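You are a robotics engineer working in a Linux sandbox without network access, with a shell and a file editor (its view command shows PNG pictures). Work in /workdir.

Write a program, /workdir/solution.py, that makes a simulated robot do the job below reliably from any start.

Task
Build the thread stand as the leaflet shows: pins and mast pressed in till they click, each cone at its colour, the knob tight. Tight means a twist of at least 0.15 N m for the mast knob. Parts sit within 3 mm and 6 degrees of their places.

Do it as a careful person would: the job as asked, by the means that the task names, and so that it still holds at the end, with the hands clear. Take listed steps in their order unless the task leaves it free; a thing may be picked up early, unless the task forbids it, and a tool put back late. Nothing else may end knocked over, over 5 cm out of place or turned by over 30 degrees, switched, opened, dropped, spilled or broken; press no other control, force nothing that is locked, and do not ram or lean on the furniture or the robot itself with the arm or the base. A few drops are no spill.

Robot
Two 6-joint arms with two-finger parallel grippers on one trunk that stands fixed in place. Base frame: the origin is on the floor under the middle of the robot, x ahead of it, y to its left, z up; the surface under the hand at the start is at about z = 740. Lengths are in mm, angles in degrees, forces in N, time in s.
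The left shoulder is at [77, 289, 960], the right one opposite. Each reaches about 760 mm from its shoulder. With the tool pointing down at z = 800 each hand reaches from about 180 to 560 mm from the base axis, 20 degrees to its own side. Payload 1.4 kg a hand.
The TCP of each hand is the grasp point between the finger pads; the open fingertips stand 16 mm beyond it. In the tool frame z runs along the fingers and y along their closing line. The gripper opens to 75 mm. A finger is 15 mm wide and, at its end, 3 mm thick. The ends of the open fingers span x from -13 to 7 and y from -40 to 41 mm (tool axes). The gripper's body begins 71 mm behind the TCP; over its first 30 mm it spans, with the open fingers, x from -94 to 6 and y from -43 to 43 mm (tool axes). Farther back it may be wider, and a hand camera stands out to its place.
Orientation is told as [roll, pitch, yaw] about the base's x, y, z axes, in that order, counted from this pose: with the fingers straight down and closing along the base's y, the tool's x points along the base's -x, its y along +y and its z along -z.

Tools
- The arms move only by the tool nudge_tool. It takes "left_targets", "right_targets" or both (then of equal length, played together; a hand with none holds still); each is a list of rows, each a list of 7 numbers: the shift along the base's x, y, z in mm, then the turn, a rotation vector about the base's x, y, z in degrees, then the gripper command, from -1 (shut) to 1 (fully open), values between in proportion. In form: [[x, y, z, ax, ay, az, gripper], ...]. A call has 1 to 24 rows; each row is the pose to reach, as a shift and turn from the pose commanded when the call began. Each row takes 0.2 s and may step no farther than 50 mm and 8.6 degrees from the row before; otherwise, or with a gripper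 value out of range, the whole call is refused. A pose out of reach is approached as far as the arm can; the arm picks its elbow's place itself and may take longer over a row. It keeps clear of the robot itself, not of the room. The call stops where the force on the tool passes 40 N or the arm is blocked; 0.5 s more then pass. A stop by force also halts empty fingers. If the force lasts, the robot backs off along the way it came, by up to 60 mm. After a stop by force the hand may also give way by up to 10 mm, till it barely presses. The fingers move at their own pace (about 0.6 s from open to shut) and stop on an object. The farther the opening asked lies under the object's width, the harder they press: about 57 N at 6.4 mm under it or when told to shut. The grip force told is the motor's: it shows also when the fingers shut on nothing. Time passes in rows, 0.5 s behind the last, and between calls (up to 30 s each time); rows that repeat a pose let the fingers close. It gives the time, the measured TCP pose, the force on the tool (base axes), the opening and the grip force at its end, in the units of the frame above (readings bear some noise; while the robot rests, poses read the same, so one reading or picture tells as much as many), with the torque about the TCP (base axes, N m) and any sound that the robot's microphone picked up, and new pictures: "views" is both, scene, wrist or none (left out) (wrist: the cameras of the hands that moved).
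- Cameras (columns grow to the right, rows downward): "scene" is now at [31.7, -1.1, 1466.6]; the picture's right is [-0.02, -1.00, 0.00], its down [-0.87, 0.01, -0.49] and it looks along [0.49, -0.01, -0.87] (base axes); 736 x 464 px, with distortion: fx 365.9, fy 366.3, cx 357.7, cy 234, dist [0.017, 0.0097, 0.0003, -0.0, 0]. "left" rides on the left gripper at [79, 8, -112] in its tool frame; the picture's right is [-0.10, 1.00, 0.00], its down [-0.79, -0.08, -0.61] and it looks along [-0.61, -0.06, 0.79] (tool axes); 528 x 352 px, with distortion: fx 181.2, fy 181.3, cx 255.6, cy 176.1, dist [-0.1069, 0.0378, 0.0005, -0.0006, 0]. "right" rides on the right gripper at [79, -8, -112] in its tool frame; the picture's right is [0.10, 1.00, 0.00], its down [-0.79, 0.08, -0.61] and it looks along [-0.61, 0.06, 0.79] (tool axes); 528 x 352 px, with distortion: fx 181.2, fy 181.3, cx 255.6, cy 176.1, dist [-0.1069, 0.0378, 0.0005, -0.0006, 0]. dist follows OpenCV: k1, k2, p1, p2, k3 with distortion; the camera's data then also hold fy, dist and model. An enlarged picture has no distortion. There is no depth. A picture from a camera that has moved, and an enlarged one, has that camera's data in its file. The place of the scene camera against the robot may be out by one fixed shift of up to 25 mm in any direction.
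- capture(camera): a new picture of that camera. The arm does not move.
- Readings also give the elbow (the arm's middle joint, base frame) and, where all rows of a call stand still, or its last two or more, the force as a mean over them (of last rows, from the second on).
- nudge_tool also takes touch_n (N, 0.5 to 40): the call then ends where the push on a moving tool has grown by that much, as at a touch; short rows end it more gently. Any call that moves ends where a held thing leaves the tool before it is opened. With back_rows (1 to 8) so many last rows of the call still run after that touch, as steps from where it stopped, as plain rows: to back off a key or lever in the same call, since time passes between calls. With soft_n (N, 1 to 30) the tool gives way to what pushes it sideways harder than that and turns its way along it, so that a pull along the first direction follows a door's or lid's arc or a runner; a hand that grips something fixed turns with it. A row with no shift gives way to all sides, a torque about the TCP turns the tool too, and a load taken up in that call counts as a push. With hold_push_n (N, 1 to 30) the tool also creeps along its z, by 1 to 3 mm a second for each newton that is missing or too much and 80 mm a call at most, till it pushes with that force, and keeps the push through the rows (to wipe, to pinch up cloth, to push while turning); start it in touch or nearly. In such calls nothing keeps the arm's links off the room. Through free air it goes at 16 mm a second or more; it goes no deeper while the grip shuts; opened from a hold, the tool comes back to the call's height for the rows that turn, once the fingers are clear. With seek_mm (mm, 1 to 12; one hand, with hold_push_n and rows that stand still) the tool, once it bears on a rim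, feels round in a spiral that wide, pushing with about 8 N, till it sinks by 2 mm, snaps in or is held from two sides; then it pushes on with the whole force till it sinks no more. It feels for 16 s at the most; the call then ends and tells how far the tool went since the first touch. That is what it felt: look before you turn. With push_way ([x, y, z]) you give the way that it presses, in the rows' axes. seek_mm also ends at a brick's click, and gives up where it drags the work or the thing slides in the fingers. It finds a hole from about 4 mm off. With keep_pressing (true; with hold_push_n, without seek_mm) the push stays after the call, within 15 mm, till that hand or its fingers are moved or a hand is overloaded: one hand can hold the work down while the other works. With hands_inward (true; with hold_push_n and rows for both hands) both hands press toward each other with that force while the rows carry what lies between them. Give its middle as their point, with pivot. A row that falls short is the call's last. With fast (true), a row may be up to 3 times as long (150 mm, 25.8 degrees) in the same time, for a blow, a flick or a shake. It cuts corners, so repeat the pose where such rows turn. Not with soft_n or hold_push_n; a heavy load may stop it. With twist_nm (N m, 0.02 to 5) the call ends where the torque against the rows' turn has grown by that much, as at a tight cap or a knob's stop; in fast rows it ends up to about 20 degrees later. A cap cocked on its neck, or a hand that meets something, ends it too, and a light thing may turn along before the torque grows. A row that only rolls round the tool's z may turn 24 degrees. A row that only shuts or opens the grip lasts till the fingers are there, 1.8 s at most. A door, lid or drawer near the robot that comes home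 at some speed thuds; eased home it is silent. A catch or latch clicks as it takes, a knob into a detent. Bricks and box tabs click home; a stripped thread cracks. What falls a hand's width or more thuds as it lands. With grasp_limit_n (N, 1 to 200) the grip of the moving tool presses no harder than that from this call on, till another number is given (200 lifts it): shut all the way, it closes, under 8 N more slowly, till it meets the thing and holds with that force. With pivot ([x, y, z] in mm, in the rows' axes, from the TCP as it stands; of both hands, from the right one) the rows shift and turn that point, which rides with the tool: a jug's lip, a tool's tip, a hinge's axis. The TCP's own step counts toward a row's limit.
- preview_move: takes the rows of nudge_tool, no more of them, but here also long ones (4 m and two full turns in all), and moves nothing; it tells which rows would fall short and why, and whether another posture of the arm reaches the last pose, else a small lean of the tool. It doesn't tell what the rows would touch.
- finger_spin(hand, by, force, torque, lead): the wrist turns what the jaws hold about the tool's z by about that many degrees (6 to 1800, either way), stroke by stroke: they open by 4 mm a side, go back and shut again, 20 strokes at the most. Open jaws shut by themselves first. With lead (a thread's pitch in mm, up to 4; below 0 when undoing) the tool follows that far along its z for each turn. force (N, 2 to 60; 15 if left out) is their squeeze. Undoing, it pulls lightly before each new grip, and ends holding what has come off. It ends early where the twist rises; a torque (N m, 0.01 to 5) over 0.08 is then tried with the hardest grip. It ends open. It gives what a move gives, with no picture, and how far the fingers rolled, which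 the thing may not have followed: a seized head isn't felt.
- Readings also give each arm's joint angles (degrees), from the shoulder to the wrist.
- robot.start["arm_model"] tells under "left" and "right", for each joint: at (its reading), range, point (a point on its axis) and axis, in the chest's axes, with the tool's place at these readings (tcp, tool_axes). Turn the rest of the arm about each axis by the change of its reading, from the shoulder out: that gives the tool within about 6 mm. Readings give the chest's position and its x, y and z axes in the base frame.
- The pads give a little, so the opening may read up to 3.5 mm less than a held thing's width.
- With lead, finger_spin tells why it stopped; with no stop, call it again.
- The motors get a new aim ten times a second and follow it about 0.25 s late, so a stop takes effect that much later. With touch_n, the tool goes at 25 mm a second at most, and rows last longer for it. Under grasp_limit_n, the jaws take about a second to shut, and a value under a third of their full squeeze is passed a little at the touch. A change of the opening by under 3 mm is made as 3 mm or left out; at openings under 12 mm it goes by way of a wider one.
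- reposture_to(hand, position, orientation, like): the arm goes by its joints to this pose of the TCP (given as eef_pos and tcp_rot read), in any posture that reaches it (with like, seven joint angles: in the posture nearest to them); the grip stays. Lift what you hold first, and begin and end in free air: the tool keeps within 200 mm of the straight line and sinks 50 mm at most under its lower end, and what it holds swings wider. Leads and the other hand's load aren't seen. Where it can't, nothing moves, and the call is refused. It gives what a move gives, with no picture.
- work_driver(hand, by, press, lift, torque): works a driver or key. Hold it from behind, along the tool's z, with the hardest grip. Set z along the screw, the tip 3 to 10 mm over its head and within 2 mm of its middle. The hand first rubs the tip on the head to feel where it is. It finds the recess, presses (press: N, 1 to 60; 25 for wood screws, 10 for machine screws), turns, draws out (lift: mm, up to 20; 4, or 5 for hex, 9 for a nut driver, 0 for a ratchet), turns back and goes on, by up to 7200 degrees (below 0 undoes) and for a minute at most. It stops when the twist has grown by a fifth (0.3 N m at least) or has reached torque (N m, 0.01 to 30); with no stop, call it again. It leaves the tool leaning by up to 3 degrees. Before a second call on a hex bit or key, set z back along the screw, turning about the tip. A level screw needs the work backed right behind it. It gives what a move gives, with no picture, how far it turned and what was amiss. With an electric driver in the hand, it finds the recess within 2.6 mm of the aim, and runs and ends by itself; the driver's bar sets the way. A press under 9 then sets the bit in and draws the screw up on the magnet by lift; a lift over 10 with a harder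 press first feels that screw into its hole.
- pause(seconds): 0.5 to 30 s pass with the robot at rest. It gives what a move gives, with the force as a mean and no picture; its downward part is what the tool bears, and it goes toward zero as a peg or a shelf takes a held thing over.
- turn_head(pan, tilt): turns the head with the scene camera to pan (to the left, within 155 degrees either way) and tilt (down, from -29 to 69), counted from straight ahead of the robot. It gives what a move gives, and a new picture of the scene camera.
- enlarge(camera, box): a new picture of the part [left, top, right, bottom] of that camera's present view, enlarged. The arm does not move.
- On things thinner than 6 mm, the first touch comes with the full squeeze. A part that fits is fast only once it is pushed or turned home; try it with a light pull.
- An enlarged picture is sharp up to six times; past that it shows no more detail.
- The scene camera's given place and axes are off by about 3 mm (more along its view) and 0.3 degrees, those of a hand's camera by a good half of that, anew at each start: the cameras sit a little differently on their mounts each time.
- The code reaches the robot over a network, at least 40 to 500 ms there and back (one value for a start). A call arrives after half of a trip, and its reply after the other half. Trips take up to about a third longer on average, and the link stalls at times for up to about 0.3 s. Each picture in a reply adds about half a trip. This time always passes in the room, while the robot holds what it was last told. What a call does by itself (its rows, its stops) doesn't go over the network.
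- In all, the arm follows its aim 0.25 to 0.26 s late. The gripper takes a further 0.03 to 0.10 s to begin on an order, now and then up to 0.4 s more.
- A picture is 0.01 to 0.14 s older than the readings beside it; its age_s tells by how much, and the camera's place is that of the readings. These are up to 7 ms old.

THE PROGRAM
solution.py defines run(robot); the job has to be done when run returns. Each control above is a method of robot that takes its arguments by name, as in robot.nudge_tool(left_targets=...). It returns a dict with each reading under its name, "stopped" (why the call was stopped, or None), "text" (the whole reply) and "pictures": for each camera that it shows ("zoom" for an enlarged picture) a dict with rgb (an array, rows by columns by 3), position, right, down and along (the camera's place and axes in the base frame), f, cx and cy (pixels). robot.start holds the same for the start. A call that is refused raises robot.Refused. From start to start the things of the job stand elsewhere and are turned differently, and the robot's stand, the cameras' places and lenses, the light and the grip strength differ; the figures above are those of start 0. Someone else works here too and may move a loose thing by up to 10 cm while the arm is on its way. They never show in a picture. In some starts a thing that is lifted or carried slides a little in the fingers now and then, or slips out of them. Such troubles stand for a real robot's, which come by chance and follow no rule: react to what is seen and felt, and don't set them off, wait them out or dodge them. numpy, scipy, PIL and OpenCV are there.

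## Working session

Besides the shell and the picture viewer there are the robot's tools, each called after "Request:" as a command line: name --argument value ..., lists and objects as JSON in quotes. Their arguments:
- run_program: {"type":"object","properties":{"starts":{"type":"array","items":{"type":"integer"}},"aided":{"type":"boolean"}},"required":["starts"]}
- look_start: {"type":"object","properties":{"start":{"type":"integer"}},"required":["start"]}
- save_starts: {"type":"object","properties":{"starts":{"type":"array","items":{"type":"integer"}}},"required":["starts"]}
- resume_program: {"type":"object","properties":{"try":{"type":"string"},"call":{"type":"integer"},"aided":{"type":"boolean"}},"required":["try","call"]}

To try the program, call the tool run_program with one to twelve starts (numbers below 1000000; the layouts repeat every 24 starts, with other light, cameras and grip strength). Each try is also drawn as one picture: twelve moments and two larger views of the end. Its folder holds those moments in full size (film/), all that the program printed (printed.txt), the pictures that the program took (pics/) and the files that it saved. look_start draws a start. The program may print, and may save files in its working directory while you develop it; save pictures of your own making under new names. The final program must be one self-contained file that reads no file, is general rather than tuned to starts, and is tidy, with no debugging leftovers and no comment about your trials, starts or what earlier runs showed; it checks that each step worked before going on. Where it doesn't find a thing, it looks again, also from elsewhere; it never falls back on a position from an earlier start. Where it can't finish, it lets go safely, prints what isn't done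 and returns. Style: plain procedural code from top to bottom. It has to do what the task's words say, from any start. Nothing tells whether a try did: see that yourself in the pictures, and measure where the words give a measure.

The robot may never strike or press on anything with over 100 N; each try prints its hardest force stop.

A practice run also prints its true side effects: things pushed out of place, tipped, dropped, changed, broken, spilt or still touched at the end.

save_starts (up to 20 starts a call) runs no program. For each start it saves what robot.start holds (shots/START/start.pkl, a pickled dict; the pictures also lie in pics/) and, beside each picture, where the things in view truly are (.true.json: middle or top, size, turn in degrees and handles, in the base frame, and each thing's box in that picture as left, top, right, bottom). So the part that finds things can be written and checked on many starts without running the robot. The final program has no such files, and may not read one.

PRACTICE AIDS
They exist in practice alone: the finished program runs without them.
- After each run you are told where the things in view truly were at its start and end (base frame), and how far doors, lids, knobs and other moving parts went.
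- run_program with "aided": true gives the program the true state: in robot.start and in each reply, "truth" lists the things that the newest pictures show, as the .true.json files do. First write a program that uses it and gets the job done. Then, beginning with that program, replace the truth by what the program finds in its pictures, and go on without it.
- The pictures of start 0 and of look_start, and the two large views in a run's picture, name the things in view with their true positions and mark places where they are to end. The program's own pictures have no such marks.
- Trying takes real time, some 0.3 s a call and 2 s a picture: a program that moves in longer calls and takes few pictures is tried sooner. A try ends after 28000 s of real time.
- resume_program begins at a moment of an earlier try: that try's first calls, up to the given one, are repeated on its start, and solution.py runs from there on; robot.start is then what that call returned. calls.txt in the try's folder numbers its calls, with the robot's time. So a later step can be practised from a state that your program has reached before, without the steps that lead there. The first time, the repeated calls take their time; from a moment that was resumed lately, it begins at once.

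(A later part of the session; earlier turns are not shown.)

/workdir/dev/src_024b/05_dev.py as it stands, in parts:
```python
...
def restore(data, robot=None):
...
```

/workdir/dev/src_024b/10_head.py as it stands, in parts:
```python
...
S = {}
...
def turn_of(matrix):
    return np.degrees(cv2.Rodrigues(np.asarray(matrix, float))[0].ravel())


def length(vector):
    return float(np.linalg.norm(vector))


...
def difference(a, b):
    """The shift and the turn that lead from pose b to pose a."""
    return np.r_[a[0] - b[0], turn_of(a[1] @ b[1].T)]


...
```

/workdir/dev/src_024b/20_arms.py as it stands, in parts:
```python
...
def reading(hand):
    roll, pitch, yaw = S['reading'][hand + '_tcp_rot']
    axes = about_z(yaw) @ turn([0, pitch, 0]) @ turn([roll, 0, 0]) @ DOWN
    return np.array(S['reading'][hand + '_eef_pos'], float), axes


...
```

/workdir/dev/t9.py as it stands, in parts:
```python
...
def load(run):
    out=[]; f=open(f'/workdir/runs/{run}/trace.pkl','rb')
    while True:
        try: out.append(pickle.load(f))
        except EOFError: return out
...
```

View /tmp/m.png

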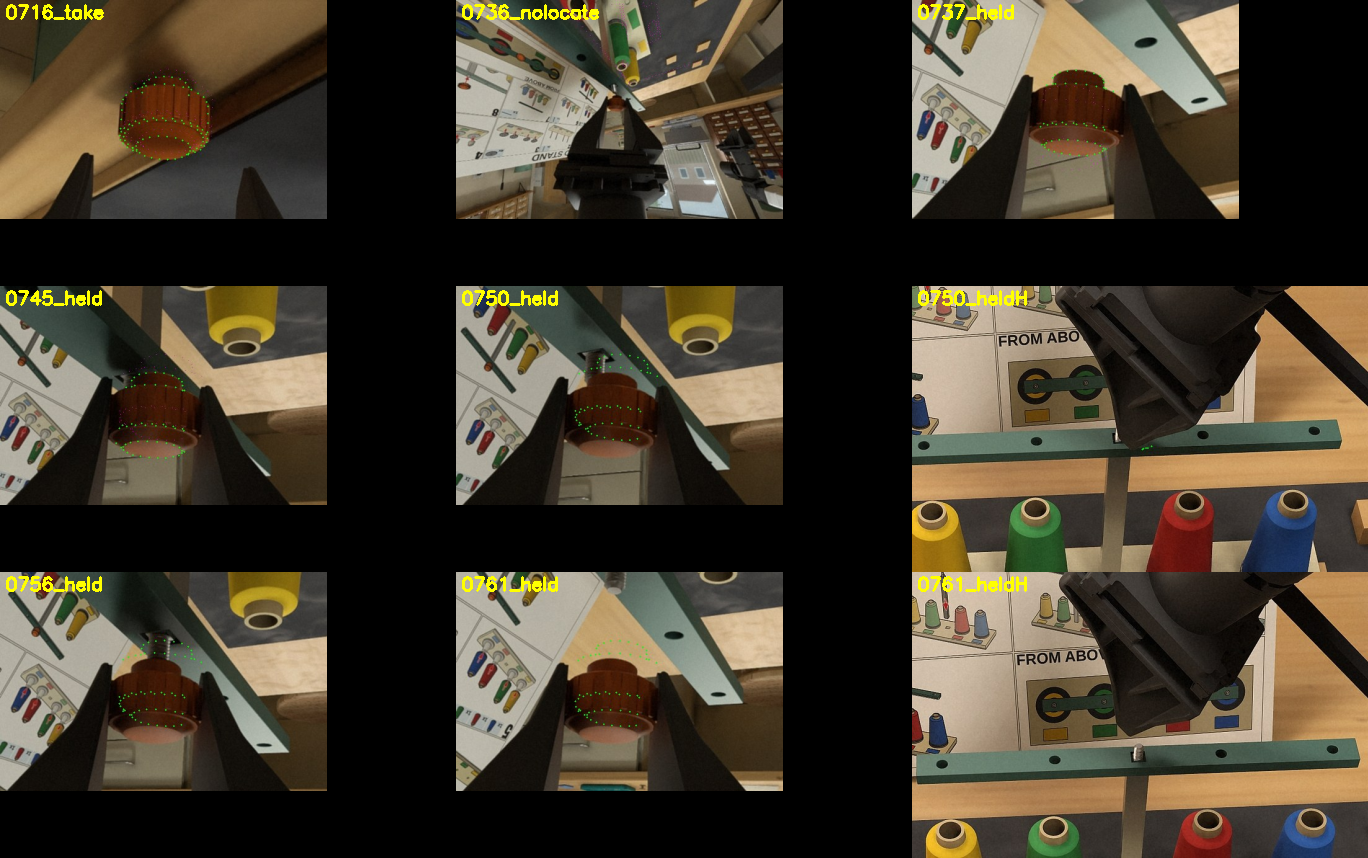

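```bash
cd /workdir/dev; cat > k3.py <<'EOF'
from off import *
import glob
for f in sorted(glob.glob('/workdir/runs/024_start47/07[0-6]*_held.pkl')):
    v,t=restore(f); h=v['camera']; print(f[-14:],difference(v['read'],reading(h)),'cmd',difference(S[h]['command'],reading(h)),v.get('age_s'),'in_hand',t['in_hand'][0],turn_of(t['in_hand'][1]))
with open('/workdir/runs/024_start47/trace.pkl','rb') as f:
    while 1:
        try: n,kw,r,c=pickle.load(f)
        except EOFError: break
        if 728<=n<=747: print(n,len(kw['right_targets']),np.round(kw['right_targets'][-1],1),r['time'],r['right_eef_pos'],r['right_tcp_rot'],r['right_force'],r['right_joint angles'])
EOF
python3 k3.py; cat > k4.py <<'EOF'
from off import *
import glob
for f in sorted(glob.glob('/workdir/runs/02[34]_start*/*_held.pkl'))+sorted(glob.glob('/workdir/runs/02[34]_start*/*_take.pkl')):
    d=pickle.load(open(f,'rb')); S.clear(); S.update(d['S']); v=d['view']; h=v['camera']; x=difference(v['read'],reading(h))
    if length(x[:3])>.5: print(f[14:],x)
EOF
python3 k4.py
```

```text
/0703_held.pkl [-0.7 -1.2 -1.3 -0.1 -0.1 -0. ] cmd [-0.8  0.2  0.1 -0.   0.1 -0.1] 0.049 in_hand [-6.4 -1.1 13.7] [-109.8  110.1  -29.8]
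/0706_held.pkl [-1.2 -1.  -1.  -0.1 -0.2 -0.1] cmd [ 0.1  0.5  0.5  0.  -0.4 -0.1] 0.031 in_hand [-6.4 -1.1 13.7] [-109.8  110.1  -29.8]
/0737_held.pkl [-3.6 -1.1 -4.  -0.4  1.2  0.1] cmd [ 2.4 -0.5  2.3 -0.4 -1.1  0.2] 0.029 in_hand [ 4.   0.  19.4] [ -72.6 -125.7   24.9]
/0745_held.pkl [ 0.4  0.5 -0.3  0.1 -0.   0.1] cmd [-1.1 -1.2 -8.2 -1.3  0.5 -0.3] 0.035 in_hand [ 8.7  2.3 20.1] [ -71.9 -125.7   26.9]
/0750_held.pkl [ 0.2  0.3 -0.2 -0.  -0.  -0. ] cmd [ 0.  -0.5  2.3 -0.1 -0.2 -0.5] 0.023 in_hand [ 8.7  2.3 20.1] [ -71.9 -125.7   26.9]
/0756_held.pkl [ 0.2  0.3 -0.3 -0.   0.   0. ] cmd [ 1.8 -0.3 -1.9 -0.1  0.3 -0.2] 0.018 in_hand [ 8.7  2.3 20.1] [ -71.9 -125.7   26.9]
/0761_held.pkl [-0.1  0.3 -0.3  0.  -0.   0. ] cmd [ 0.6  1.4  2.6  0.5 -0.3 -0.3] 0.039 in_hand [ 8.7  2.3 20.1] [ -71.9 -125.7   26.9]
728 3 [-0.1  1.5 -1.9  0.1  0.5 -0.5  0.1] 1213.5 [270.3, -194.9, 761.8] [2.2, -39.2, -59.7] [-9.8, -3.1, 12.2] [44.0, 20.8, 0.0, 141.4, 26.1, 128.5, 105.8]
729 3 [ 2.5  2.1  0.5  0.3 -0.3  0.1  0.1] 1214.9 [271.2, -195.2, 762.5] [1.5, -39.4, -59.5] [-9.0, -4.4, 7.1] [43.8, 21.2, 0.0, 140.7, 27.0, 128.6, 105.8]
730 3 [ 0.7  0.9 -0.6 -0.3  0.2  0.   0.1] 1216.3 [270.9, -194.7, 762.5] [1.3, -39.4, -59.2] [-8.5, -4.0, 10.2] [43.9, 21.3, 0.0, 140.6, 27.1, 128.6, 105.9]
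731 2 [ 0.  0.  0.  0.  0.  0. -1.] 1218.1 [276.4, -190.8, 761.6] [3.2, -39.3, -60.6] [-6.9, -2.7, 8.9] [43.9, 21.5, 0.0, 140.3, 25.8, 128.8, 106.1]
732 1 [ 3.7  2.2  5.5  0.7 -1.  -0.2 -1. ] 1219.1 [277.2, -187.8, 763.5] [4.0, -38.2, -61.4] [-6.0, -0.3, -1.4] [43.7, 20.8, 0.0, 140.3, 25.6, 127.9, 106.0]
733 3 [ 0.6  2.8 20.   1.3 -0.  -0.3 -1. ] 1220.5 [300.3, -165.8, 786.7] [13.8, -35.4, -68.1] [0.3, 1.9, -1.0] [43.5, 15.8, 0.0, 139.2, 24.0, 127.7, 106.8]
734 24 [157.9 101.2 194.9   7.1  12.5  89.9  -1. ] 1226.2 [463.9, -63.7, 983.7] [16.3, -23.2, 19.0] [-3.6, -0.7, -1.4] [24.9, 31.4, 0.0, 65.6, 58.4, 76.1, 5.6]
735 10 [104.2  -0.9  -4.    1.6 -17.8  29.7  -1. ] 1229.0 [570.1, -61.7, 980.5] [4.6, -38.4, 55.5] [-0.9, 0.1, -0.4] [19.9, 59.6, 0.0, 18.8, 71.3, 64.8, -30.3]
738 8 [-29.8 -26.2 -10.4  -3.8  -8.9   1.3  -1. ] 1232.6 [534.3, -89.8, 967.1] [-5.9, -38.7, 63.7] [2.1, 1.7, 1.2] [20.0, 32.7, 0.0, 70.4, 43.1, 69.1, -35.3]
740 3 [ -5.4  -3.4 -19.2  -1.4   2.1  -1.1  -1. ] 1235.1 [530.4, -91.8, 952.0] [-5.2, -37.3, 63.1] [0.0, -0.7, 8.1] [20.1, 32.8, 0.0, 73.0, 41.7, 69.8, -35.3]
741 3 [-1.3 -1.2  3.5  0.4 -0.2  0.3 -1. ] 1236.5 [530.8, -93.0, 953.1] [-5.3, -37.5, 63.1] [0.7, -0.5, 4.0] [20.0, 32.7, 0.0, 72.9, 41.7, 69.7, -35.3]
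742 3 [-0.1  0.   0.2  0.1 -0.1  0.1 -1. ] 1237.9 [530.8, -93.4, 953.4] [-5.3, -37.5, 63.0] [2.0, 2.0, 3.2] [19.9, 32.7, 0.0, 73.0, 41.7, 69.7, -35.3]
743 4 [ -0.3  -0.1 -12.9  -0.5   1.4  -0.   -1. ] 1239.5 [531.2, -92.3, 950.3] [-4.0, -37.9, 62.6] [-5.4, -2.3, 9.1] [19.6, 33.3, 0.0, 72.7, 41.8, 68.4, -35.3]
746 3 [-0.5  0.6 26.4  1.1 -0.1  0.3 -1. ] 1242.1 [531.4, -92.2, 967.5] [-3.9, -38.0, 62.5] [-2.8, -1.1, -1.3] [19.6, 33.4, 0.0, 68.7, 45.7, 68.4, -35.3]
747 3 [-1.7 -2.1  1.4 -1.7 -0.7 -1.  -1. ] 1243.5 [528.4, -95.7, 964.9] [-4.8, -36.1, 62.4] [3.5, 1.3, -0.1] [20.0, 33.1, 0.0, 69.1, 46.5, 70.5, -35.3]
023_start39/0172_held.pkl [ 0.5  0.  -0.2 -0.2  0.  -0.1]
023_start39/0263_held.pkl [-0.1  0.5 -0.5 -0.  -0.   0. ]
023_start39/0293_held.pkl [-0.   0.7 -0.3  0.  -0.   0. ]
023_start39/0303_held.pkl [-0.2  0.5 -0.5  0.  -0.   0. ]
023_start39/0330_held.pkl [-0.8 -0.3  0.1 -0.  -0.  -0.1]
023_start39/0357_held.pkl [ 0.6  0.2 -0.4 -0.  -0.1  0. ]
023_start39/0419_held.pkl [-0.3 -1.3  0.4  0.1 -0.  -0. ]
023_start39/0441_held.pkl [-1.  -1.2 -0.3  0.1  0.1  0.1]
023_start39/0448_held.pkl [-0.6 -1.5  0.1  0.2  0.   0.1]
023_start39/0482_held.pkl [ 1.8 -1.2 -0.  -0.2  0.3  0.1]
023_start39/0489_held.pkl [ 1.4 -1.4 -0.2 -0.2  0.3  0.1]
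023_start39/0559_held.pkl [ 0.5  0.1 -0.3  0.1 -0.1  0.1]
023_start39/0582_held.pkl [ 0.5  0.9 -0.4  0.1  0.2  0. ]
023_start39/0606_held.pkl [ 0.5  0.6 -0.1  0.1  0.   0.1]
023_start39/0631_held.pkl [ 0.5  0.4  0.1 -0.2  0.   0. ]
023_start39/0662_held.pkl [-0.7 -0.9  0.4  0.   0.  -0.1]
023_start39/0669_held.pkl [-0.4 -0.9  0.2  0.1  0.  -0.1]
023_start39/0672_held.pkl [-0.8 -0.9  0.  -0.   0.1 -0.1]
023_start39/0677_held.pkl [-0.7 -0.9  0.3  0.1  0.1 -0.1]
023_start39/0684_held.pkl [-0.5 -1.  -0.1  0.1  0.  -0.1]
023_start39/0687_held.pkl [-0.5 -0.8  0.2  0.  -0.  -0.1]
023_start39/0708_held.pkl [ 1.7 -1.4  0.  -0.   0.3  0.1]
023_start39/0715_held.pkl [ 1.6 -1.7 -0.3 -0.1  0.3  0.1]
023_start45/0088_held.pkl [-0.5 -0.2  0.2  0.   0.  -0. ]
023_start45/0186_held.pkl [ 0.   0.4  0.4  0.1 -0.   0.1]
023_start45/0211_held.pkl [-1.3  0.7 -0.1 -0.1  0.   0. ]
023_start45/0222_held.pkl [-1.2  0.7  0.  -0.   0.   0.1]
023_start45/0249_held.pkl [-0.5 -0.2  0.2  0.  -0.   0.1]
023_start45/0269_held.pkl [-0.4  0.2  0.2  0.1  0.  -0. ]
023_start45/0310_held.pkl [-0.6  0.1 -0.1  0.   0.   0. ]
023_start45/0361_held.pkl [-0.5 -0.   0.   0.  -0.1  0. ]
023_start45/0368_held.pkl [-0.6  0.2  0.1  0.  -0.   0.1]
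023_start45/0388_held.pkl [-0.9 -0.   0.  -0.   0.1  0.1]
023_start45/0411_held.pkl [-0.8 -0.7 -0.8 -0.   0.  -0.1]
023_start45/0418_held.pkl [-0.8 -0.1 -0.4 -0.   0.   0. ]
023_start45/0445_held.pkl [-0.6  0.1 -0.2  0.1  0.   0.1]
023_start45/0467_held.pkl [-0.  -0.6  0.4 -0.1 -0.2  0. ]
023_start45/0600_held.pkl [-0.7 -0.3  0.4  0.2  0.  -0. ]
023_start45/0632_held.pkl [-0.6 -0.  -0.2  0.2  0.1  0. ]
023_start45/0683_held.pkl [-0.9  0.3 -0.  -0.   0.   0. ]
023_start45/0706_held.pkl [-1.1  0.1  0.2 -0.   0.1  0.1]
023_start45/0719_held.pkl [-1.   0.6 -0.1 -0.   0.   0.1]
023_start45/0744_held.pkl [-0.6 -0.1  0.3 -0.1 -0.   0.1]
023_start45/0767_held.pkl [ 0.3  0.7  1.3 -0.  -0.2 -0. ]
023_start45/0814_held.pkl [-0.7  0.2  0.  -0.1  0.   0. ]
023_start45/0840_held.pkl [-0.7 -0.3  0.  -0.   0.   0.1]
023_start45/0863_held.pkl [-1.1  0.1  0.  -0.  -0.   0.1]
023_start45/0917_held.pkl [-0.8 -0.  -0.2  0.  -0.   0. ]
023_start45/0939_held.pkl [-1.2  0.1 -0.7 -0.   0.1  0. ]
023_start45/0953_held.pkl [-0.9 -0.2 -0.4 -0.   0.1 -0. ]
023_start45/0975_held.pkl [-1.2 -0.3 -0.7 -0.   0.1 -0. ]
023_start45/0998_held.pkl [-0.9  0.  -0.1 -0.   0.1 -0. ]
023_start45/1018_held.pkl [-1.2  0.2 -0.2 -0.   0.   0. ]
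023_start45/1042_held.pkl [-1.2  0.  -0.4 -0.   0.   0. ]
023_start45/1065_held.pkl [-1.   0.3 -0.3 -0.   0.  -0.1]
023_start45/1089_held.pkl [-0.3  0.5  0.4  0.1  0.   0.2]
023_start52/0129_held.pkl [ 0.2  1.2 -0.7 -0.   0.   0.1]
023_start52/0161_held.pkl [ 0.4  0.4 -0.  -0.1  0.  -0.1]
023_start52/0200_held.pkl [-0.5  0.  -0.3 -0.  -0.   0. ]
023_start52/0230_held.pkl [-0.1  0.5  0.2 -0.  -0.1 -0.1]
023_start52/0259_held.pkl [ 0.2  0.6  0.5  0.1 -0.1  0. ]
023_start52/0271_held.pkl [-0.   0.6  0.3  0.1 -0.1 -0.1]
023_start52/0358_held.pkl [-0.3  0.6 -0.3 -0.   0.1  0.1]
023_start52/0378_held.pkl [-0.2 -1.6 -1.1 -0.1  0.   0.1]
023_start52/0384_held.pkl [ 0.6 -0.9  0.1  0.1 -0.1  0.1]
023_start52/0405_held.pkl [ 0.3  0.5 -0.5  0.   0.   0. ]
023_start52/0413_held.pkl [ 0.2  0.4 -0.5  0.   0.1 -0.1]
023_start52/0437_held.pkl [-0.2  0.5  0.4  0.  -0.1  0. ]
023_start52/0483_held.pkl [ 1.5  0.2  0.2 -0.  -0.2  0.1]
023_start52/0514_held.pkl [ 0.   0.3  0.4  0.   0.  -0. ]
023_start52/0566_held.pkl [ 0.2  0.6 -0.2  0.   0.1 -0. ]
023_start52/0603_held.pkl [-0.1 -1.  -0.5 -0.  -0.1 -0.1]
023_start52/0614_held.pkl [-0.  -0.9 -0.4  0.  -0.1 -0.1]
023_start52/0619_held.pkl [-0.  -0.9 -0.2  0.  -0.1 -0.1]
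023_start52/0630_held.pkl [ 0.3 -0.6 -0.1  0.1 -0.1  0. ]
023_start52/0633_held.pkl [-0.  -0.8 -0.3  0.  -0.1  0. ]
023_start52/0682_held.pkl [ 0.4 -0.2  0.4  0.  -0.2  0. ]
023_start55/0083_held.pkl [-0.2 -0.3  0.4 -0.   0.  -0.1]
023_start55/0117_held.pkl [-0.  -0.5  0.1  0.   0.   0. ]
023_start55/0210_held.pkl [-0.3 -0.5  0.3 -0.1  0.  -0. ]
023_start55/0275_held.pkl [ 0.4 -0.4  0.1  0.   0.   0. ]
023_start55/0282_held.pkl [ 0.4 -0.7 -0.   0.   0.  -0. ]
023_start55/0355_held.pkl [ 0.3 -0.3  0.3 -0.  -0.  -0.1]
023_start55/0384_held.pkl [ 0.4 -0.6 -0.2  0.   0.   0. ]
023_start55/0404_held.pkl [-0.3 -0.4 -0.2 -0.1  0.1 -0.1]
023_start55/0437_held.pkl [-1.4  0.8 -0.3  0.  -0.1  0. ]
023_start55/0464_held.pkl [-0.2 -0.5  0.5 -0.   0.1 -0.1]
023_start55/0472_held.pkl [-0.4 -0.5  0.7 -0.   0.  -0.1]
023_start55/0522_held.pkl [ 0.5 -0.7  0.  -0.  -0.2  0. ]
023_start55/0572_held.pkl [ 0.4 -0.6 -0.1  0.  -0.1  0.1]
023_start55/0597_held.pkl [-0.1 -0.9  0.1 -0.   0.1 -0. ]
023_start55/0636_held.pkl [-0.8  0.7  1.   0.  -0.1 -0.1]
023_start55/0646_held.pkl [-0.9  0.8 -0.2  0.  -0.1 -0.1]
023_start55/0649_held.pkl [-1.1  0.8 -0.2  0.   0.  -0. ]
023_start55/0685_held.pkl [-0.4 -0.4  0.6 -0.   0.  -0.1]
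023_start56/0093_held.pkl [ 0.2 -0.3 -0.4  0.  -0.  -0. ]
023_start56/0226_held.pkl [-1.   1.3 -0.1  0.1 -0.  -0. ]
023_start56/0235_held.pkl [-1.3  1.2 -0.3  0.   0.   0. ]
023_start56/0262_held.pkl [ 0.6  0.5 -0.2  0.  -0.1  0. ]
023_start56/0282_held.pkl [-0.4 -0.2  0.4 -0.1 -0.1  0. ]
023_start56/0291_held.pkl [-0.7 -0.4  0.4 -0.1 -0.1 -0.1]
023_start56/0346_held.pkl [-0.6 -0.1  0.  -0.   0.   0. ]
023_start56/0372_held.pkl [-0.8  0.  -0.1 -0.   0.  -0. ]
023_start56/0399_held.pkl [-1.2  0.9 -0.1  0.1  0.1  0. ]
023_start56/0465_held.pkl [-0.8 -0.  -0.7  0.   0.  -0. ]
023_start56/0493_held.pkl [-0.5  0.4 -0.2  0.   0.   0. ]
023_start56/0521_held.pkl [-0.2 -0.1  0.4 -0.1 -0.1 -0. ]
023_start56/0569_held.pkl [-0.7  0.1 -1.2  0.   0.   0. ]
023_start56/0592_held.pkl [-0.9 -0.4  0.4  0.  -0.1  0. ]
023_start56/0645_held.pkl [-1.2  0.5 -0.4  0.   0.  -0. ]
023_start56/0686_held.pkl [-1.   1.5  0.8  0.1  0.   0. ]
023_start56/0693_held.pkl [-0.4  1.9  0.7  0.3  0.   0. ]
023_start56/0696_held.pkl [-0.8  1.6  0.4  0.2  0.   0. ]
023_start56/0701_held.pkl [-0.7  1.8  0.7  0.2 -0.  -0. ]
023_start56/0708_held.pkl [-0.8  1.3  0.7  0.1  0.   0.1]
023_start56/0712_held.pkl [-0.9  1.4  0.4  0.1  0.   0. ]
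023_start56/0754_held.pkl [ 0.6  0.2 -0.7 -0.  -0.  -0. ]
023_start56/0766_held.pkl [ 0.5 -0.1 -0.2 -0.  -0.  -0. ]
023_start67/0123_held.pkl [ 0.4 -0.4 -0.4 -0.1  0.1 -0. ]
023_start67/0156_held.pkl [ 0.9 -0.3 -0.  -0.1  0.  -0.1]
023_start67/0222_held.pkl [ 1.3 -0.7 -0.3  0.   0.1 -0. ]
023_start67/0231_held.pkl [ 1.2 -0.6 -0.3  0.   0.   0. ]
023_start67/0279_held.pkl [ 0.  -0.1 -0.5  0.  -0.   0. ]
023_start67/0287_held.pkl [ 0.2 -0.4 -0.3 -0.  -0.1  0.1]
023_start67/0314_held.pkl [ 0.8 -0.3 -0.  -0.   0.  -0. ]
023_start67/0321_held.pkl [ 0.7 -0.2  0.2  0.  -0.1  0. ]
023_start67/0347_held.pkl [ 0.4 -0.2  0.3  0.  -0.1 -0. ]
023_start67/0368_held.pkl [ 0.8  0.  -0.3 -0.1 -0.   0. ]
023_start67/0375_held.pkl [ 0.5 -0.1 -0.2 -0.   0.  -0. ]
023_start67/0399_held.pkl [ 0.7 -0.   0.  -0.   0.   0. ]
023_start67/0434_held.pkl [ 0.5  0.1  0.1 -0.1  0.  -0.1]
023_start67/0455_held.pkl [ 0.6 -0.4 -0.1 -0.  -0.   0. ]
023_start67/0484_held.pkl [ 0.6 -0.2 -0.2 -0.   0.1 -0. ]
023_start67/0506_held.pkl [ 0.9 -0.6 -0.2  0.  -0.   0.1]
023_start67/0530_held.pkl [ 0.2 -0.   0.6  0.  -0.  -0.1]
023_start67/0557_held.pkl [ 0.6 -0.1 -0.1  0.   0.   0. ]
023_start67/0595_held.pkl [ 0.7 -1.9 -1.1  0.1  0.1  0. ]
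023_start67/0602_held.pkl [ 1.  -1.8 -1.   0.1  0.   0.1]
023_start67/0606_held.pkl [ 1.3 -1.6 -0.7  0.   0.1  0.1]
023_start67/0611_held.pkl [ 0.8 -1.8 -0.7  0.   0.1  0.1]
023_start67/0620_held.pkl [ 1.1 -1.6 -1.   0.1  0.1  0. ]
023_start67/0623_held.pkl [ 1.  -1.9 -0.6  0.1  0.1  0. ]
023_start67/0651_held.pkl [ 0.8 -1.3 -0.9  0.1  0.1 -0. ]
023_start67/0661_held.pkl [ 0.9 -1.8 -0.8  0.1  0.1  0.1]
023_start67/0666_held.pkl [ 0.8 -1.7 -1.   0.1  0.1  0.1]
023_start67/0677_held.pkl [ 0.8 -1.5 -0.8  0.1  0.1  0.1]
023_start67/0682_held.pkl [ 1.  -1.8 -0.9  0.1  0.   0.1]
023_start67/0690_held.pkl [ 1.2 -1.4 -1.   0.1  0.   0.1]
023_start67/0695_held.pkl [ 0.7 -1.8 -1.   0.   0.1  0.1]
023_start67/0706_held.pkl [ 1.1 -1.7 -0.9  0.2  0.   0. ]
023_start67/0711_held.pkl [ 0.8 -1.6 -0.9  0.   0.1  0.1]
023_start67/0717_held.pkl [ 0.6 -1.6 -1.   0.1  0.1  0.1]
023_start67/0722_held.pkl [ 0.8 -1.7 -0.9  0.1  0.1  0.1]
023_start67/0731_held.pkl [ 0.8 -1.6 -1.3  0.1  0.1  0.1]
023_start67/0736_held.pkl [ 0.8 -1.7 -1.   0.1  0.   0. ]
023_start67/0743_held.pkl [ 1.  -1.7 -1.1  0.1  0.1  0.1]
023_start67/0748_held.pkl [ 0.6 -2.1 -1.1  0.1  0.2  0.2]
023_start67/0759_held.pkl [ 0.9 -1.3 -0.9  0.2  0.1  0.1]
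023_start67/0764_held.pkl [ 1.1 -1.3 -0.9  0.1  0.1  0.1]
023_start68/0100_held.pkl [ 0.4  0.4 -0.2  0.1  0.  -0. ]
023_start68/0112_held.pkl [-0.1  0.6 -0.3  0.  -0.  -0. ]
023_start68/0158_held.pkl [ 0.7  0.1 -0.1  0.1  0.  -0. ]
023_start68/0185_held.pkl [ 0.5  0.2 -0.2  0.  -0.  -0.1]
023_start68/0258_held.pkl [ 0.3  0.5 -0.8 -0.   0.  -0. ]
023_start68/0276_held.pkl [ 0.2  0.  -0.7 -0.   0.  -0.1]
023_start68/0364_held.pkl [-0.7 -1.  -0.6  0.  -0.  -0. ]
023_start68/0371_held.pkl [-0.9 -1.5 -0.8 -0.  -0.  -0.1]
023_start68/0424_held.pkl [ 0.8 -0.8 -0.6  0.  -0.  -0. ]
023_start68/0480_held.pkl [ 0.6 -0.  -0.3  0.  -0.   0. ]
023_start68/0527_held.pkl [-0.  -0.9 -0.1 -0.  -0.  -0.1]
023_start68/0578_held.pkl [ 0.7 -0.3 -0.2  0.1  0.   0. ]
023_start68/0615_held.pkl [ 0.8 -1.5 -0.9 -0.  -0.1 -0. ]
023_start68/0623_held.pkl [ 0.2 -1.6 -1.1 -0.  -0.  -0. ]
023_start68/0626_held.pkl [ 0.4 -1.3 -0.9  0.1 -0.1 -0.1]
023_start68/0646_held.pkl [-0.8 -0.1 -0.2 -0.1  0.1  0. ]
023_start68/0663_held.pkl [-0.6  0.3 -0.2  0.   0.1  0. ]
023_start68/0692_held.pkl [-0.6  0.5 -0.4  0.1 -0.   0.1]
023_start68/0700_held.pkl [-0.4  0.3 -0.2  0.   0.1  0. ]
023_start68/0716_held.pkl [-0.3  0.4 -0.2  0.   0.   0. ]
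023_start68/0721_held.pkl [-0.2  0.4 -0.2  0.   0.  -0. ]
023_start68/0730_held.pkl [-0.4  0.5 -0.3 -0.   0.  -0. ]
023_start68/0743_held.pkl [-0.6  0.4 -0.2  0.   0.   0. ]
023_start85/0061_held.pkl [ 0.6 -0.1  0.1  0.  -0.   0. ]
023_start85/0199_held.pkl [ 0.8 -0.6 -0.3 -0.2 -0.2  0. ]
023_start85/0209_held.pkl [ 0.2  1.5 -0.2  0.1 -0.   0.1]
023_start85/0217_held.pkl [-0.   1.1 -0.6  0.1  0.   0. ]
023_start85/0294_held.pkl [ 0.8 -0.1 -0.3  0.1 -0.1  0.1]
023_start85/0302_held.pkl [ 0.8 -0.  -0.5  0.1 -0.1  0.1]
023_start85/0379_held.pkl [ 0.5  0.5 -0.6  0.   0.1  0.1]
023_start85/0405_held.pkl [-0.5 -0.2 -1.4  0.   0.1  0. ]
023_start85/0412_held.pkl [ 0.4  0.6 -0.3  0.1  0.1  0.1]
023_start85/0438_held.pkl [-0.  -0.2 -0.6  0.  -0.1 -0. ]
023_start85/0461_held.pkl [-0.  -0.3 -0.6  0.  -0.  -0.1]
023_start85/0533_held.pkl [-0.6 -0.7 -0.3 -0.  -0.   0.1]
023_start85/0588_held.pkl [-0.8  0.5 -0.4  0.   0.  -0. ]
023_start85/0597_held.pkl [-0.5  0.3 -0.4  0.  -0.1  0.1]
023_start85/0600_held.pkl [-0.3  0.3 -0.9  0.1 -0.  -0. ]
023_start85/0605_held.pkl [-0.5  0.3 -0.1 -0.  -0.   0. ]
023_start85/0613_held.pkl [-0.3  0.6 -0.3  0.  -0.   0. ]
023_start85/0616_held.pkl [-0.5  0.7  0.1 -0.   0.   0.1]
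023_start85/0621_held.pkl [-0.3  0.4 -0.3  0.1  0.   0. ]
023_start85/0630_held.pkl [-0.2  0.4 -0.3  0.  -0.   0. ]
< truncated lines 225-447 >
023_start52/0117_take.pkl [ 0.6  0.6 -0.2 -0.   0.  -0. ]
023_start52/0149_take.pkl [ 0.3  0.6 -0.3 -0.   0.1  0. ]
023_start52/0220_take.pkl [ 0.2  0.4  0.6  0.  -0.1 -0.1]
023_start52/0248_take.pkl [ 0.2  0.7  0.3  0.  -0.1 -0.1]
023_start52/0281_take.pkl [ 0.2  0.4  0.2  0.  -0.1 -0.1]
023_start52/0341_take.pkl [ 0.8  0.9 -0.1  0.   0.1 -0. ]
023_start52/0368_take.pkl [0.4 0.6 0.2 0.  0.  0.1]
023_start52/0394_take.pkl [ 1.7 -0.5  0.1  0.1 -0.   0.1]
023_start52/0427_take.pkl [ 0.   0.6  0.4  0.1 -0.1 -0. ]
023_start52/0449_take.pkl [-0.4  1.3 -0.5  0.   0.   0. ]
023_start52/0474_take.pkl [ 0.2  0.6  0.2  0.  -0.1 -0.1]
023_start52/0500_take.pkl [ 0.2  0.7  0.7  0.  -0.1 -0.1]
023_start52/0529_take.pkl [1.3 0.8 0.2 0.1 0.1 0.1]
023_start52/0554_take.pkl [ 0.4  0.7 -0.2  0.   0.1  0. ]
023_start52/0591_take.pkl [ 0.1 -0.7 -0.1  0.  -0.2 -0. ]
023_start52/0644_take.pkl [ 0.4  0.5 -0.1  0.1 -0.   0. ]
023_start55/0044_take.pkl [-0.3 -0.9  0.4  0.   0.1 -0.1]
023_start55/0074_take.pkl [-0.1 -0.7  0.3 -0.   0.1 -0. ]
023_start55/0106_take.pkl [-0.2 -0.9 -0.  -0.   0.1 -0. ]
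023_start55/0152_take.pkl [-0.4 -1.3 -0.1 -0.   0.1 -0. ]
023_start55/0186_take.pkl [-0.   0.5  0.3 -0.   0.  -0. ]
023_start55/0220_take.pkl [ 0.6 -0.1 -0.  -0.  -0.1  0.1]
023_start55/0263_take.pkl [ 0.3 -0.7 -0.1  0.  -0.   0. ]
023_start55/0335_take.pkl [ 0.5 -0.6 -0.2  0.   0.  -0. ]
023_start55/0394_take.pkl [-0.5 -1.3 -0.1  0.   0.  -0. ]
023_start55/0423_take.pkl [-1.7 -1.6 -1.1  0.1  0.1  0. ]
023_start55/0451_take.pkl [-1.8  0.4 -1.3  0.  -0.   0.1]
023_start55/0487_take.pkl [ 0.3 -0.4  0.1  0.  -0.1 -0. ]
023_start55/0538_take.pkl [ 0.2 -0.6 -0.1  0.1  0.  -0. ]
023_start55/0562_take.pkl [ 0.3 -0.3 -0.3  0.  -0.1  0.1]
023_start55/0586_take.pkl [-0.1 -0.7 -0.2 -0.   0.1  0. ]
023_start55/0626_take.pkl [-1.   0.9 -1.1 -0.1  0.1  0. ]
023_start55/0660_take.pkl [-0.3 -0.4  0.3 -0.1  0.1 -0.1]
023_start56/0043_take.pkl [-1.   0.3 -0.6  0.   0.1 -0. ]
023_start56/0080_take.pkl [-1.1  0.5 -0.2  0.   0.1 -0.1]
023_start56/0117_take.pkl [-0.8  0.5 -0.2  0.   0.  -0.1]
023_start56/0144_take.pkl [-1.   0.4 -0.4  0.   0.1 -0. ]
023_start56/0246_take.pkl [ 0.9 -0.1 -0.2  0.  -0.1 -0. ]
023_start56/0272_take.pkl [-0.1 -0.3  0.4 -0.  -0.1  0. ]
023_start56/0334_take.pkl [-1.   0.5 -0.2  0.   0.1 -0. ]
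023_start56/0388_take.pkl [-1.   1.7  0.1  0.2 -0.   0. ]
023_start56/0411_take.pkl [ 0.4 -0.2 -0.6 -0.  -0.1 -0.1]
023_start56/0429_take.pkl [ 0.7 -0.3 -0.5 -0.1  0.  -0.1]
023_start56/0445_take.pkl [-0.3  2.   0.7  0.2 -0.   0. ]
023_start56/0504_take.pkl [-0.6 -0.2  0.4  0.  -0.1  0. ]
023_start56/0534_take.pkl [-0.8 -0.3  0.3 -0.  -0.2 -0.1]
023_start56/0551_take.pkl [-0.8 -0.3 -2.  -0.1  0.2 -0.1]
023_start56/0582_take.pkl [-0.5 -0.2  0.1 -0.  -0.1  0.1]
023_start56/0604_take.pkl [-0.7 -0.4  0.3  0.1 -0.1  0.1]
023_start56/0635_take.pkl [-0.8  0.4 -0.3  0.   0.   0. ]
023_start56/0675_take.pkl [ 1.3  1.1  0.4 -0.1 -0.1  0.2]
023_start56/0722_take.pkl [-0.6  0.2 -0.3  0.  -0.  -0. ]
023_start67/0044_take.pkl [ 0.8 -0.1 -0.3 -0.1  0.1 -0.1]
023_start67/0073_take.pkl [ 1.  -0.5 -0.2  0.   0.1 -0. ]
023_start67/0107_take.pkl [ 1.  -0.5 -0.3 -0.   0.1  0. ]
023_start67/0145_take.pkl [ 1.3 -0.7 -0.1 -0.1  0.  -0. ]
023_start67/0242_take.pkl [-0.5 -0.4 -0.   0.1 -0.1 -0. ]
023_start67/0270_take.pkl [ 0.8  0.  -0.   0.  -0.1  0.1]
023_start67/0302_take.pkl [ 0.9 -0.4 -0.2 -0.1  0.  -0. ]
023_start67/0331_take.pkl [ 0.8 -0.2  0.1 -0.1  0.   0. ]
023_start67/0384_take.pkl [ 1.4 -1.3 -0.1  0.1  0.1  0. ]
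023_start67/0445_take.pkl [ 1.  -0.2 -0.3 -0.  -0.1 -0. ]
023_start67/0495_take.pkl [ 0.7  0.1 -0.3  0.  -0.1  0.1]
023_start67/0520_take.pkl [ 1.2 -0.5 -0.7 -0.   0.1  0.1]
023_start67/0544_take.pkl [ 0.7  0.1 -0.4  0.   0.1  0. ]
023_start67/0583_take.pkl [-0.8 -0.4 -1.2  0.  -0.1  0.1]
023_start67/0641_take.pkl [ 1.  -1.2 -1.1  0.   0.1  0. ]
023_start67/0777_take.pkl [ 0.8 -0.6  0.1 -0.   0.  -0.1]
023_start68/0043_take.pkl [ 0.8 -0.  -0.5  0.1 -0.   0. ]
023_start68/0091_take.pkl [ 0.8 -0.7 -0.3  0.1  0.  -0. ]
023_start68/0147_take.pkl [ 0.7 -0.3 -0.2  0.1 -0.  -0. ]
023_start68/0176_take.pkl [ 0.8 -0.5 -0.1  0.1 -0.   0. ]
023_start68/0241_take.pkl [-0.8 -0.  -0.3 -0.   0.1  0. ]
023_start68/0267_take.pkl [ 0.6 -0.  -0.1 -0.  -0.1 -0.1]
023_start68/0327_take.pkl [ 0.5  0.1 -0.3  0.   0.   0. ]
023_start68/0353_take.pkl [ 1.  -1.2 -1.4  0.1  0.  -0. ]
023_start68/0382_take.pkl [ 0.4 -1.5 -0.9  0.  -0.  -0. ]
023_start68/0413_take.pkl [ 0.4 -2.  -0.5 -0.  -0.1 -0. ]
023_start68/0436_take.pkl [ 0.9 -0.8 -1.2  0.   0.1  0. ]
023_start68/0491_take.pkl [ 0.5 -0.2  0.4 -0.  -0.  -0.1]
023_start68/0516_take.pkl [ 1.1 -0.   0.1  0.  -0.1 -0. ]
023_start68/0539_take.pkl [ 0.7 -0.1 -0.4 -0.  -0.  -0.1]
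023_start68/0567_take.pkl [ 0.6  0.1 -0.5 -0.   0.  -0. ]
023_start68/0605_take.pkl [-0.7 -0.4 -0.8  0.   0.  -0.1]
023_start68/0636_take.pkl [ 0.5  0.1 -0.2  0.   0.   0.1]
023_start85/0079_take.pkl [ 0.6  0.1 -0.3  0.1  0.   0.1]
023_start85/0112_take.pkl [ 0.5 -0.2 -0.2  0.1  0.   0. ]
023_start85/0140_take.pkl [ 0.3  0.1 -0.9  0.2  0.1 -0.2]
023_start85/0177_take.pkl [ 1.5  0.8 -0.3  0.  -0.1  0.1]
023_start85/0228_take.pkl [ 1.1 -0.2 -0.2  0.  -0.3  0. ]
023_start85/0258_take.pkl [ 1.3  0.7 -0.5  0.1 -0.1  0.1]
023_start85/0284_take.pkl [ 0.2 -0.3 -0.7  0.1 -0.1 -0. ]
023_start85/0368_take.pkl [ 0.7 -0.2 -0.4  0.1  0.   0.1]
023_start85/0396_take.pkl [ 0.7  0.  -0.5  0.1  0.   0.1]
023_start85/0426_take.pkl [ 0.6 -0.1 -0.3  0.1 -0.1  0.1]
023_start85/0451_take.pkl [ 0.8 -0.2 -0.  -0.  -0.2 -0. ]
023_start85/0473_take.pkl [ 0.5 -0.2 -0.4 -0.  -0.1 -0. ]
023_start85/0495_take.pkl [ 0.9 -0.2  0.   0.  -0.2  0. ]
023_start85/0521_take.pkl [-0.5 -0.2 -0.1 -0.1 -0.   0. ]
023_start85/0577_take.pkl [-0.   0.3 -0.5  0.  -0.1  0.1]
023_start85/0645_take.pkl [-0.4  0.  -0.4 -0.  -0.1  0.1]
024_start24/0043_take.pkl [ 0.1 -0.2 -1.1  0.1 -0.  -0. ]
024_start24/0076_take.pkl [ 0.4 -0.3 -0.5 -0.  -0.  -0.1]
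024_start24/0126_take.pkl [ 0.4 -0.3 -0.3  0.   0.  -0. ]
024_start24/0188_take.pkl [-0.6 -0.6 -0.3  0.  -0.  -0. ]
024_start24/0213_take.pkl [ 0.7 -0.5  0.1  0.  -0.   0. ]
024_start24/0241_take.pkl [ 1.2 -0.3 -0.2  0.  -0.  -0. ]
024_start24/0272_take.pkl [ 1.5  0.4 -0.2  0.1 -0.1  0.1]
024_start24/0305_take.pkl [-0.3 -0.  -0.6  0.1  0.  -0. ]
024_start24/0338_take.pkl [ 0.2 -1.8 -1.7  0.  -0.2 -0. ]
024_start24/0382_take.pkl [-0.3  0.1 -0.7  0.1  0.  -0. ]
024_start24/0412_take.pkl [-0.7 -0.7 -0.5  0.  -0.1 -0. ]
024_start24/0441_take.pkl [ 0.9 -0.4 -0.3  0.1 -0.   0. ]
024_start24/0466_take.pkl [ 0.5 -0.3 -0.1  0.1  0.  -0. ]
024_start24/0489_take.pkl [ 1.   0.1 -0.3  0.   0.  -0. ]
024_start24/0515_take.pkl [ 0.8 -0.4 -0.3  0.1 -0.   0.1]
024_start24/0544_take.pkl [-0.8 -0.8 -0.8  0.  -0.1 -0. ]
024_start24/0631_take.pkl [-0.5 -0.2 -0.4 -0.  -0.   0. ]
024_start26/0043_take.pkl [ 0.9  0.4 -0.2 -0.1 -0.  -0. ]
024_start26/0079_take.pkl [ 1.2 -0.2  0.2 -0.   0.  -0. ]
024_start26/0110_take.pkl [ 0.9  0.2 -0.3  0.   0.   0. ]
024_start26/0145_take.pkl [-0.  -0.  -0.6 -0.   0.1 -0. ]
024_start26/0211_take.pkl [ 0.4  0.6  0.1  0.1 -0.   0.1]
024_start26/0238_take.pkl [ 0.8  0.5 -0.1 -0.  -0.   0.1]
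024_start26/0267_take.pkl [ 0.6  0.7 -0.3  0.1 -0.   0. ]
024_start26/0301_take.pkl [-0.1 -0.2 -0.6 -0.  -0.   0.1]
024_start26/0331_take.pkl [ 0.5 -0.1  0.3  0.  -0.  -0. ]
024_start26/0356_take.pkl [ 2.  -0.7  0.4  0.1 -0.   0.1]
024_start26/0383_take.pkl [ 1.6  0.2 -0.2  0.  -0.1 -0. ]
024_start26/0417_take.pkl [ 0.6  0.3 -0.4  0.   0.1  0. ]
024_start26/0439_take.pkl [ 1.3  0.8  0.   0.1 -0.2  0.1]
024_start26/0464_take.pkl [ 0.5  0.3 -0.8 -0.   0.   0.1]
024_start26/0491_take.pkl [ 0.8  0.2  0.2 -0.1 -0.1  0. ]
024_start26/0521_take.pkl [ 1.1 -0.   0.5 -0.  -0.   0.1]
024_start26/0564_take.pkl [-0.3 -0.5  0.5  0.  -0.1 -0. ]
024_start26/0620_take.pkl [ 0.8  0.3  0.8  0.  -0.1  0. ]
024_start30/0045_take.pkl [-0.3  0.3  0.3 -0.  -0.1  0. ]
024_start30/0076_take.pkl [-0.4  0.4  0.2  0.  -0.   0.1]
024_start30/0111_take.pkl [-0.4  0.6  0.   0.  -0.1  0.1]
024_start30/0140_take.pkl [-0.4  0.5  0.   0.  -0.1  0.1]
024_start30/0179_take.pkl [0.5 0.3 0.1 0.1 0.  0. ]
024_start30/0207_take.pkl [0.7 0.6 0.3 0.1 0.1 0. ]
024_start30/0233_take.pkl [ 1.1  0.6 -0.1 -0.   0.1  0. ]
024_start30/0299_take.pkl [-0.3  0.5  0.2 -0.  -0.1  0. ]
024_start30/0328_take.pkl [ 0.4  0.2  0.2  0.  -0.   0. ]
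024_start30/0358_take.pkl [0.8 0.4 0.4 0.  0.1 0. ]
024_start30/0385_take.pkl [ 0.9  0.8 -0.1 -0.1  0.2  0.1]
024_start30/0410_take.pkl [-0.8  0.5 -0.2 -0.  -0.   0.1]
024_start30/0470_take.pkl [0.6 0.2 0.1 0.1 0.  0.1]
024_start30/0516_take.pkl [-0.9  0.2 -0.  -0.   0.1 -0. ]
024_start30/0579_take.pkl [ 1.1  1.3  0.2 -0.   0.2 -0.1]
024_start33/0043_take.pkl [ 0.7  0.3  0.4  0.  -0.1  0. ]
024_start33/0074_take.pkl [ 0.9  0.6  0.4  0.  -0.1  0.1]
024_start33/0118_take.pkl [ 1.   0.4  0.7 -0.1 -0.2 -0. ]
024_start33/0147_take.pkl [ 0.9  0.3  0.6 -0.  -0.1  0. ]
024_start33/0200_take.pkl [ 0.8 -0.3  0.5  0.  -0.  -0. ]
024_start33/0232_take.pkl [ 0.2 -0.3  0.4  0.   0.1 -0. ]
024_start33/0261_take.pkl [ 0.4 -0.6  0.2  0.1  0.  -0. ]
024_start33/0351_take.pkl [ 0.6 -0.2  0.2  0.  -0.1 -0. ]
024_start33/0378_take.pkl [ 1.5  0.2  0.6 -0.  -0.1 -0.1]
024_start35/0044_take.pkl [-0.5 -0.1 -0.2  0.1 -0.   0.1]
024_start35/0080_take.pkl [-0.6 -0.2 -0.5 -0.   0.  -0. ]
024_start35/0117_take.pkl [-0.7 -0.2 -0.2  0.  -0.   0. ]
024_start35/0209_take.pkl [ 1.   0.7  0.3  0.  -0.  -0.1]
024_start35/0238_take.pkl [-0.4 -0.7  0.2 -0.   0.   0. ]
024_start35/0331_take.pkl [-1.   1.3 -0.  -0.  -0.1 -0. ]
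024_start35/0386_take.pkl [ 0.7  0.5  0.2  0.  -0.  -0. ]
024_start35/0419_take.pkl [ 0.6  0.1  0.1  0.1 -0.1 -0.1]
024_start35/0441_take.pkl [-0.7 -0.5 -0.2 -0.   0.   0.1]
024_start35/0463_take.pkl [-0.7 -0.3  0.1  0.  -0.   0.1]
024_start35/0485_take.pkl [-0.8 -0.3 -0.6  0.   0.   0.1]
024_start35/0563_take.pkl [ 0.9  0.6  0.1  0.  -0.  -0. ]
024_start40/0044_take.pkl [-0.4  0.6 -0.1 -0.  -0.1 -0.1]
024_start40/0091_take.pkl [-0.4  0.5 -0.  -0.  -0.  -0.1]
024_start40/0127_take.pkl [-0.5  0.8  0.  -0.  -0.1 -0.1]
024_start40/0154_take.pkl [-0.7  0.8 -0.2 -0.  -0.  -0.1]
024_start40/0193_take.pkl [ 0.6 -0.   0.3  0.1 -0.  -0. ]
024_start40/0252_take.pkl [ 1.  -0.2  0.2  0.  -0.  -0. ]
024_start40/0336_take.pkl [-0.6  0.6 -0.2  0.  -0.1  0.1]
024_start40/0364_take.pkl [ 0.6 -0.2  0.3  0.   0.  -0. ]
024_start40/0395_take.pkl [ 0.5  0.2  0.5  0.  -0.  -0.1]
024_start40/0421_take.pkl [ 0.3  0.5  0.5  0.   0.  -0.1]
024_start40/0456_take.pkl [ 0.1 -0.3 -0.5  0.1 -0.  -0. ]
024_start40/0470_take.pkl [-0.5  0.6  0.1 -0.  -0.1  0. ]
024_start40/0495_take.pkl [-0.8  0.6  0.1  0.  -0.   0.1]
024_start40/0518_take.pkl [-0.4  0.3 -0.2 -0.  -0.1  0.1]
024_start40/0544_take.pkl [-0.7  0.1  0.1  0.  -0.1  0.1]
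024_start40/0568_take.pkl [ 0.6  0.  -0.1  0.1 -0.  -0.1]
024_start40/0593_take.pkl [-0.6  0.2  0.1 -0.  -0.  -0.1]
024_start40/0628_take.pkl [ 1.2  0.9  0.9  0.   0.  -0.1]
024_start40/0705_take.pkl [-0.4  0.8  0.3  0.  -0.1  0. ]
024_start42/0043_take.pkl [ 0.2 -0.8  0.1  0.1 -0.   0.1]
024_start42/0074_take.pkl [ 0.3 -0.6  0.   0.1  0.   0.1]
024_start42/0108_take.pkl [ 0.3 -0.8 -0.3  0.1 -0.   0.1]
024_start42/0136_take.pkl [ 0.3 -1.4 -0.5  0.1  0.   0. ]
024_start42/0172_take.pkl [ 0.1 -0.3 -0.7 -0.1  0.  -0. ]
024_start42/0200_take.pkl [ 0.5 -0.8 -0.2 -0.  -0.1 -0. ]
024_start42/0231_take.pkl [ 0.5 -0.4 -0.  -0.  -0.1  0.1]
024_start42/0293_take.pkl [ 0.1 -0.5  0.1 -0.1 -0.   0. ]
024_start42/0322_take.pkl [ 0.7 -0.6  0.5  0.  -0.1  0.1]
024_start42/0352_take.pkl [ 1.1 -0.9 -0.4 -0.  -0.1  0. ]
024_start42/0379_take.pkl [ 0.9  0.3 -2.1 -0.1  0.  -0. ]
024_start42/0402_take.pkl [ 1.4 -0.3  0.2 -0.2 -0.1  0. ]
024_start42/0425_take.pkl [ 1.2 -1.  -0.  -0.4 -0.1  0.1]
024_start42/0450_take.pkl [ 1.  -0.4 -0.  -0.3 -0.2  0. ]
024_start42/0473_take.pkl [ 0.7  0.5 -0.1  0.   0.   0. ]
024_start42/0487_take.pkl [-0.1  0.8 -0.1  0.   0.  -0. ]
024_start42/0500_take.pkl [ 1.5 -1.7 -1.4 -0.5 -0.2 -0. ]
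024_start42/0523_take.pkl [ 1.2 -0.1 -1.1 -0.3 -0.  -0. ]
024_start42/0546_take.pkl [ 1.2 -0.9 -0.8 -0.3 -0.1 -0. ]
024_start42/0571_take.pkl [ 1.2 -0.3 -0.  -0.2 -0.1  0. ]
024_start42/0594_take.pkl [ 1.  -0.   0.  -0.2 -0.1  0. ]
024_start42/0617_take.pkl [ 1.  -0.2 -0.2 -0.1 -0.1 -0.1]
024_start42/0640_take.pkl [ 1.3 -0.  -0.5 -0.3 -0.1  0. ]
024_start42/0663_take.pkl [ 1.5 -0.8  0.4 -0.4 -0.1  0. ]
024_start42/0686_take.pkl [ 0.8  1.1 -0.3  0.1  0.   0. ]
024_start42/0700_take.pkl [ 1.1 -0.6 -0.2 -0.3 -0.1  0. ]
024_start42/0723_take.pkl [ 0.8  0.5 -0.4 -0.  -0.1 -0. ]
024_start42/0739_take.pkl [ 1.5 -1.7  0.4 -0.5 -0.2 -0. ]
024_start42/0762_take.pkl [ 1.2 -0.6  0.1 -0.3 -0.1  0.1]
024_start42/0785_take.pkl [ 1.4  0.6 -1.2 -0.1 -0.   0.1]
024_start42/0808_take.pkl [ 1.1  0.1 -1.1 -0.2 -0.1 -0. ]
024_start42/0844_take.pkl [ 1.3 -1.2  0.2 -0.5 -0.2 -0. ]
024_start42/0867_take.pkl [ 1.4 -1.5 -0.3 -0.5 -0.2 -0. ]
024_start42/0892_take.pkl [ 0.8  0.6 -0.4 -0.1 -0.   0.1]
024_start46/0043_take.pkl [ 0.3 -1.4 -0.3 -0.   0.  -0.1]
024_start46/0074_take.pkl [ 0.3 -1.3 -0.6 -0.1 -0.  -0.1]
024_start46/0103_take.pkl [-0.  -1.2 -0.7 -0.  -0.  -0. ]
024_start46/0135_take.pkl [ 0.3 -0.8 -0.4 -0.1 -0.   0. ]
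024_start46/0203_take.pkl [ 0.3 -0.6  0.3  0.  -0.1  0. ]
024_start46/0231_take.pkl [ 0.8 -0.5  0.6  0.  -0.1  0. ]
024_start46/0262_take.pkl [ 1.3 -0.8  0.2  0.  -0.1  0. ]
024_start46/0321_take.pkl [ 0.3 -1.3 -0.2 -0.1 -0.  -0. ]
024_start46/0348_take.pkl [-0.2  0.2 -0.5  0.  -0.1 -0.1]
024_start46/0379_take.pkl [-1.9 -1.2 -1.3 -0.   0.1  0. ]
024_start46/0413_take.pkl [ 0.8 -0.7 -0.1  0.  -0.  -0. ]
024_start46/0437_take.pkl [ 0.4 -0.5  0.1 -0.  -0.1 -0. ]
024_start46/0460_take.pkl [ 0.3 -0.7  0.2 -0.   0.  -0. ]
024_start46/0485_take.pkl [ 0.2 -1.1 -0.1 -0.  -0.   0. ]
024_start46/0509_take.pkl [-1.6 -1.3 -1.5  0.   0.2 -0.1]
024_start46/0578_take.pkl [-0.  -1.7 -0.1  0.  -0.  -0. ]
024_start47/0043_take.pkl [ 0.1 -1.1  0.3 -0.  -0.1  0. ]
024_start47/0074_take.pkl [ 0.2 -0.9  0.2 -0.  -0.1  0. ]
024_start47/0111_take.pkl [ 0.3 -1.2  0.   0.  -0.1  0. ]
024_start47/0146_take.pkl [ 0.3 -1.   0.1  0.  -0.1  0. ]
024_start47/0245_take.pkl [ 0.2  0.5 -0.2  0.   0.   0.1]
024_start47/0316_take.pkl [-0.1 -1.1  0.2  0.  -0.1  0. ]
024_start47/0344_take.pkl [ 0.2 -1.  -0.9  0.  -0.1 -0. ]
024_start47/0379_take.pkl [-1.3 -1.5  0.3 -0.1 -0.1  0.1]
024_start47/0407_take.pkl [-0.5 -1.3  0.1 -0.  -0.2  0. ]
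024_start47/0432_take.pkl [-0.3 -0.9 -1.5  0.  -0.2 -0.1]
024_start47/0523_take.pkl [-0.6 -0.5 -0.7 -0.   0.2  0. ]
024_start47/0548_take.pkl [ 0.1 -0.6 -0.2 -0.1 -0.  -0. ]
024_start47/0569_take.pkl [ 0.  -0.6  0.5 -0.  -0.   0.1]
024_start47/0611_take.pkl [ 0.2 -0.9 -0.9  0.  -0.  -0.1]
024_start47/0635_take.pkl [ 0.3 -0.6  0.3  0.1 -0.1  0. ]
024_start47/0677_take.pkl [-0.3  0.3 -1.  -0.1 -0.  -0. ]
024_start47/0716_take.pkl [-0.7 -1.4 -0.2 -0.1 -0.2  0. ]
024_start47/0771_take.pkl [-0.9 -1.  -1.2 -0.  -0.3 -0.1]
```

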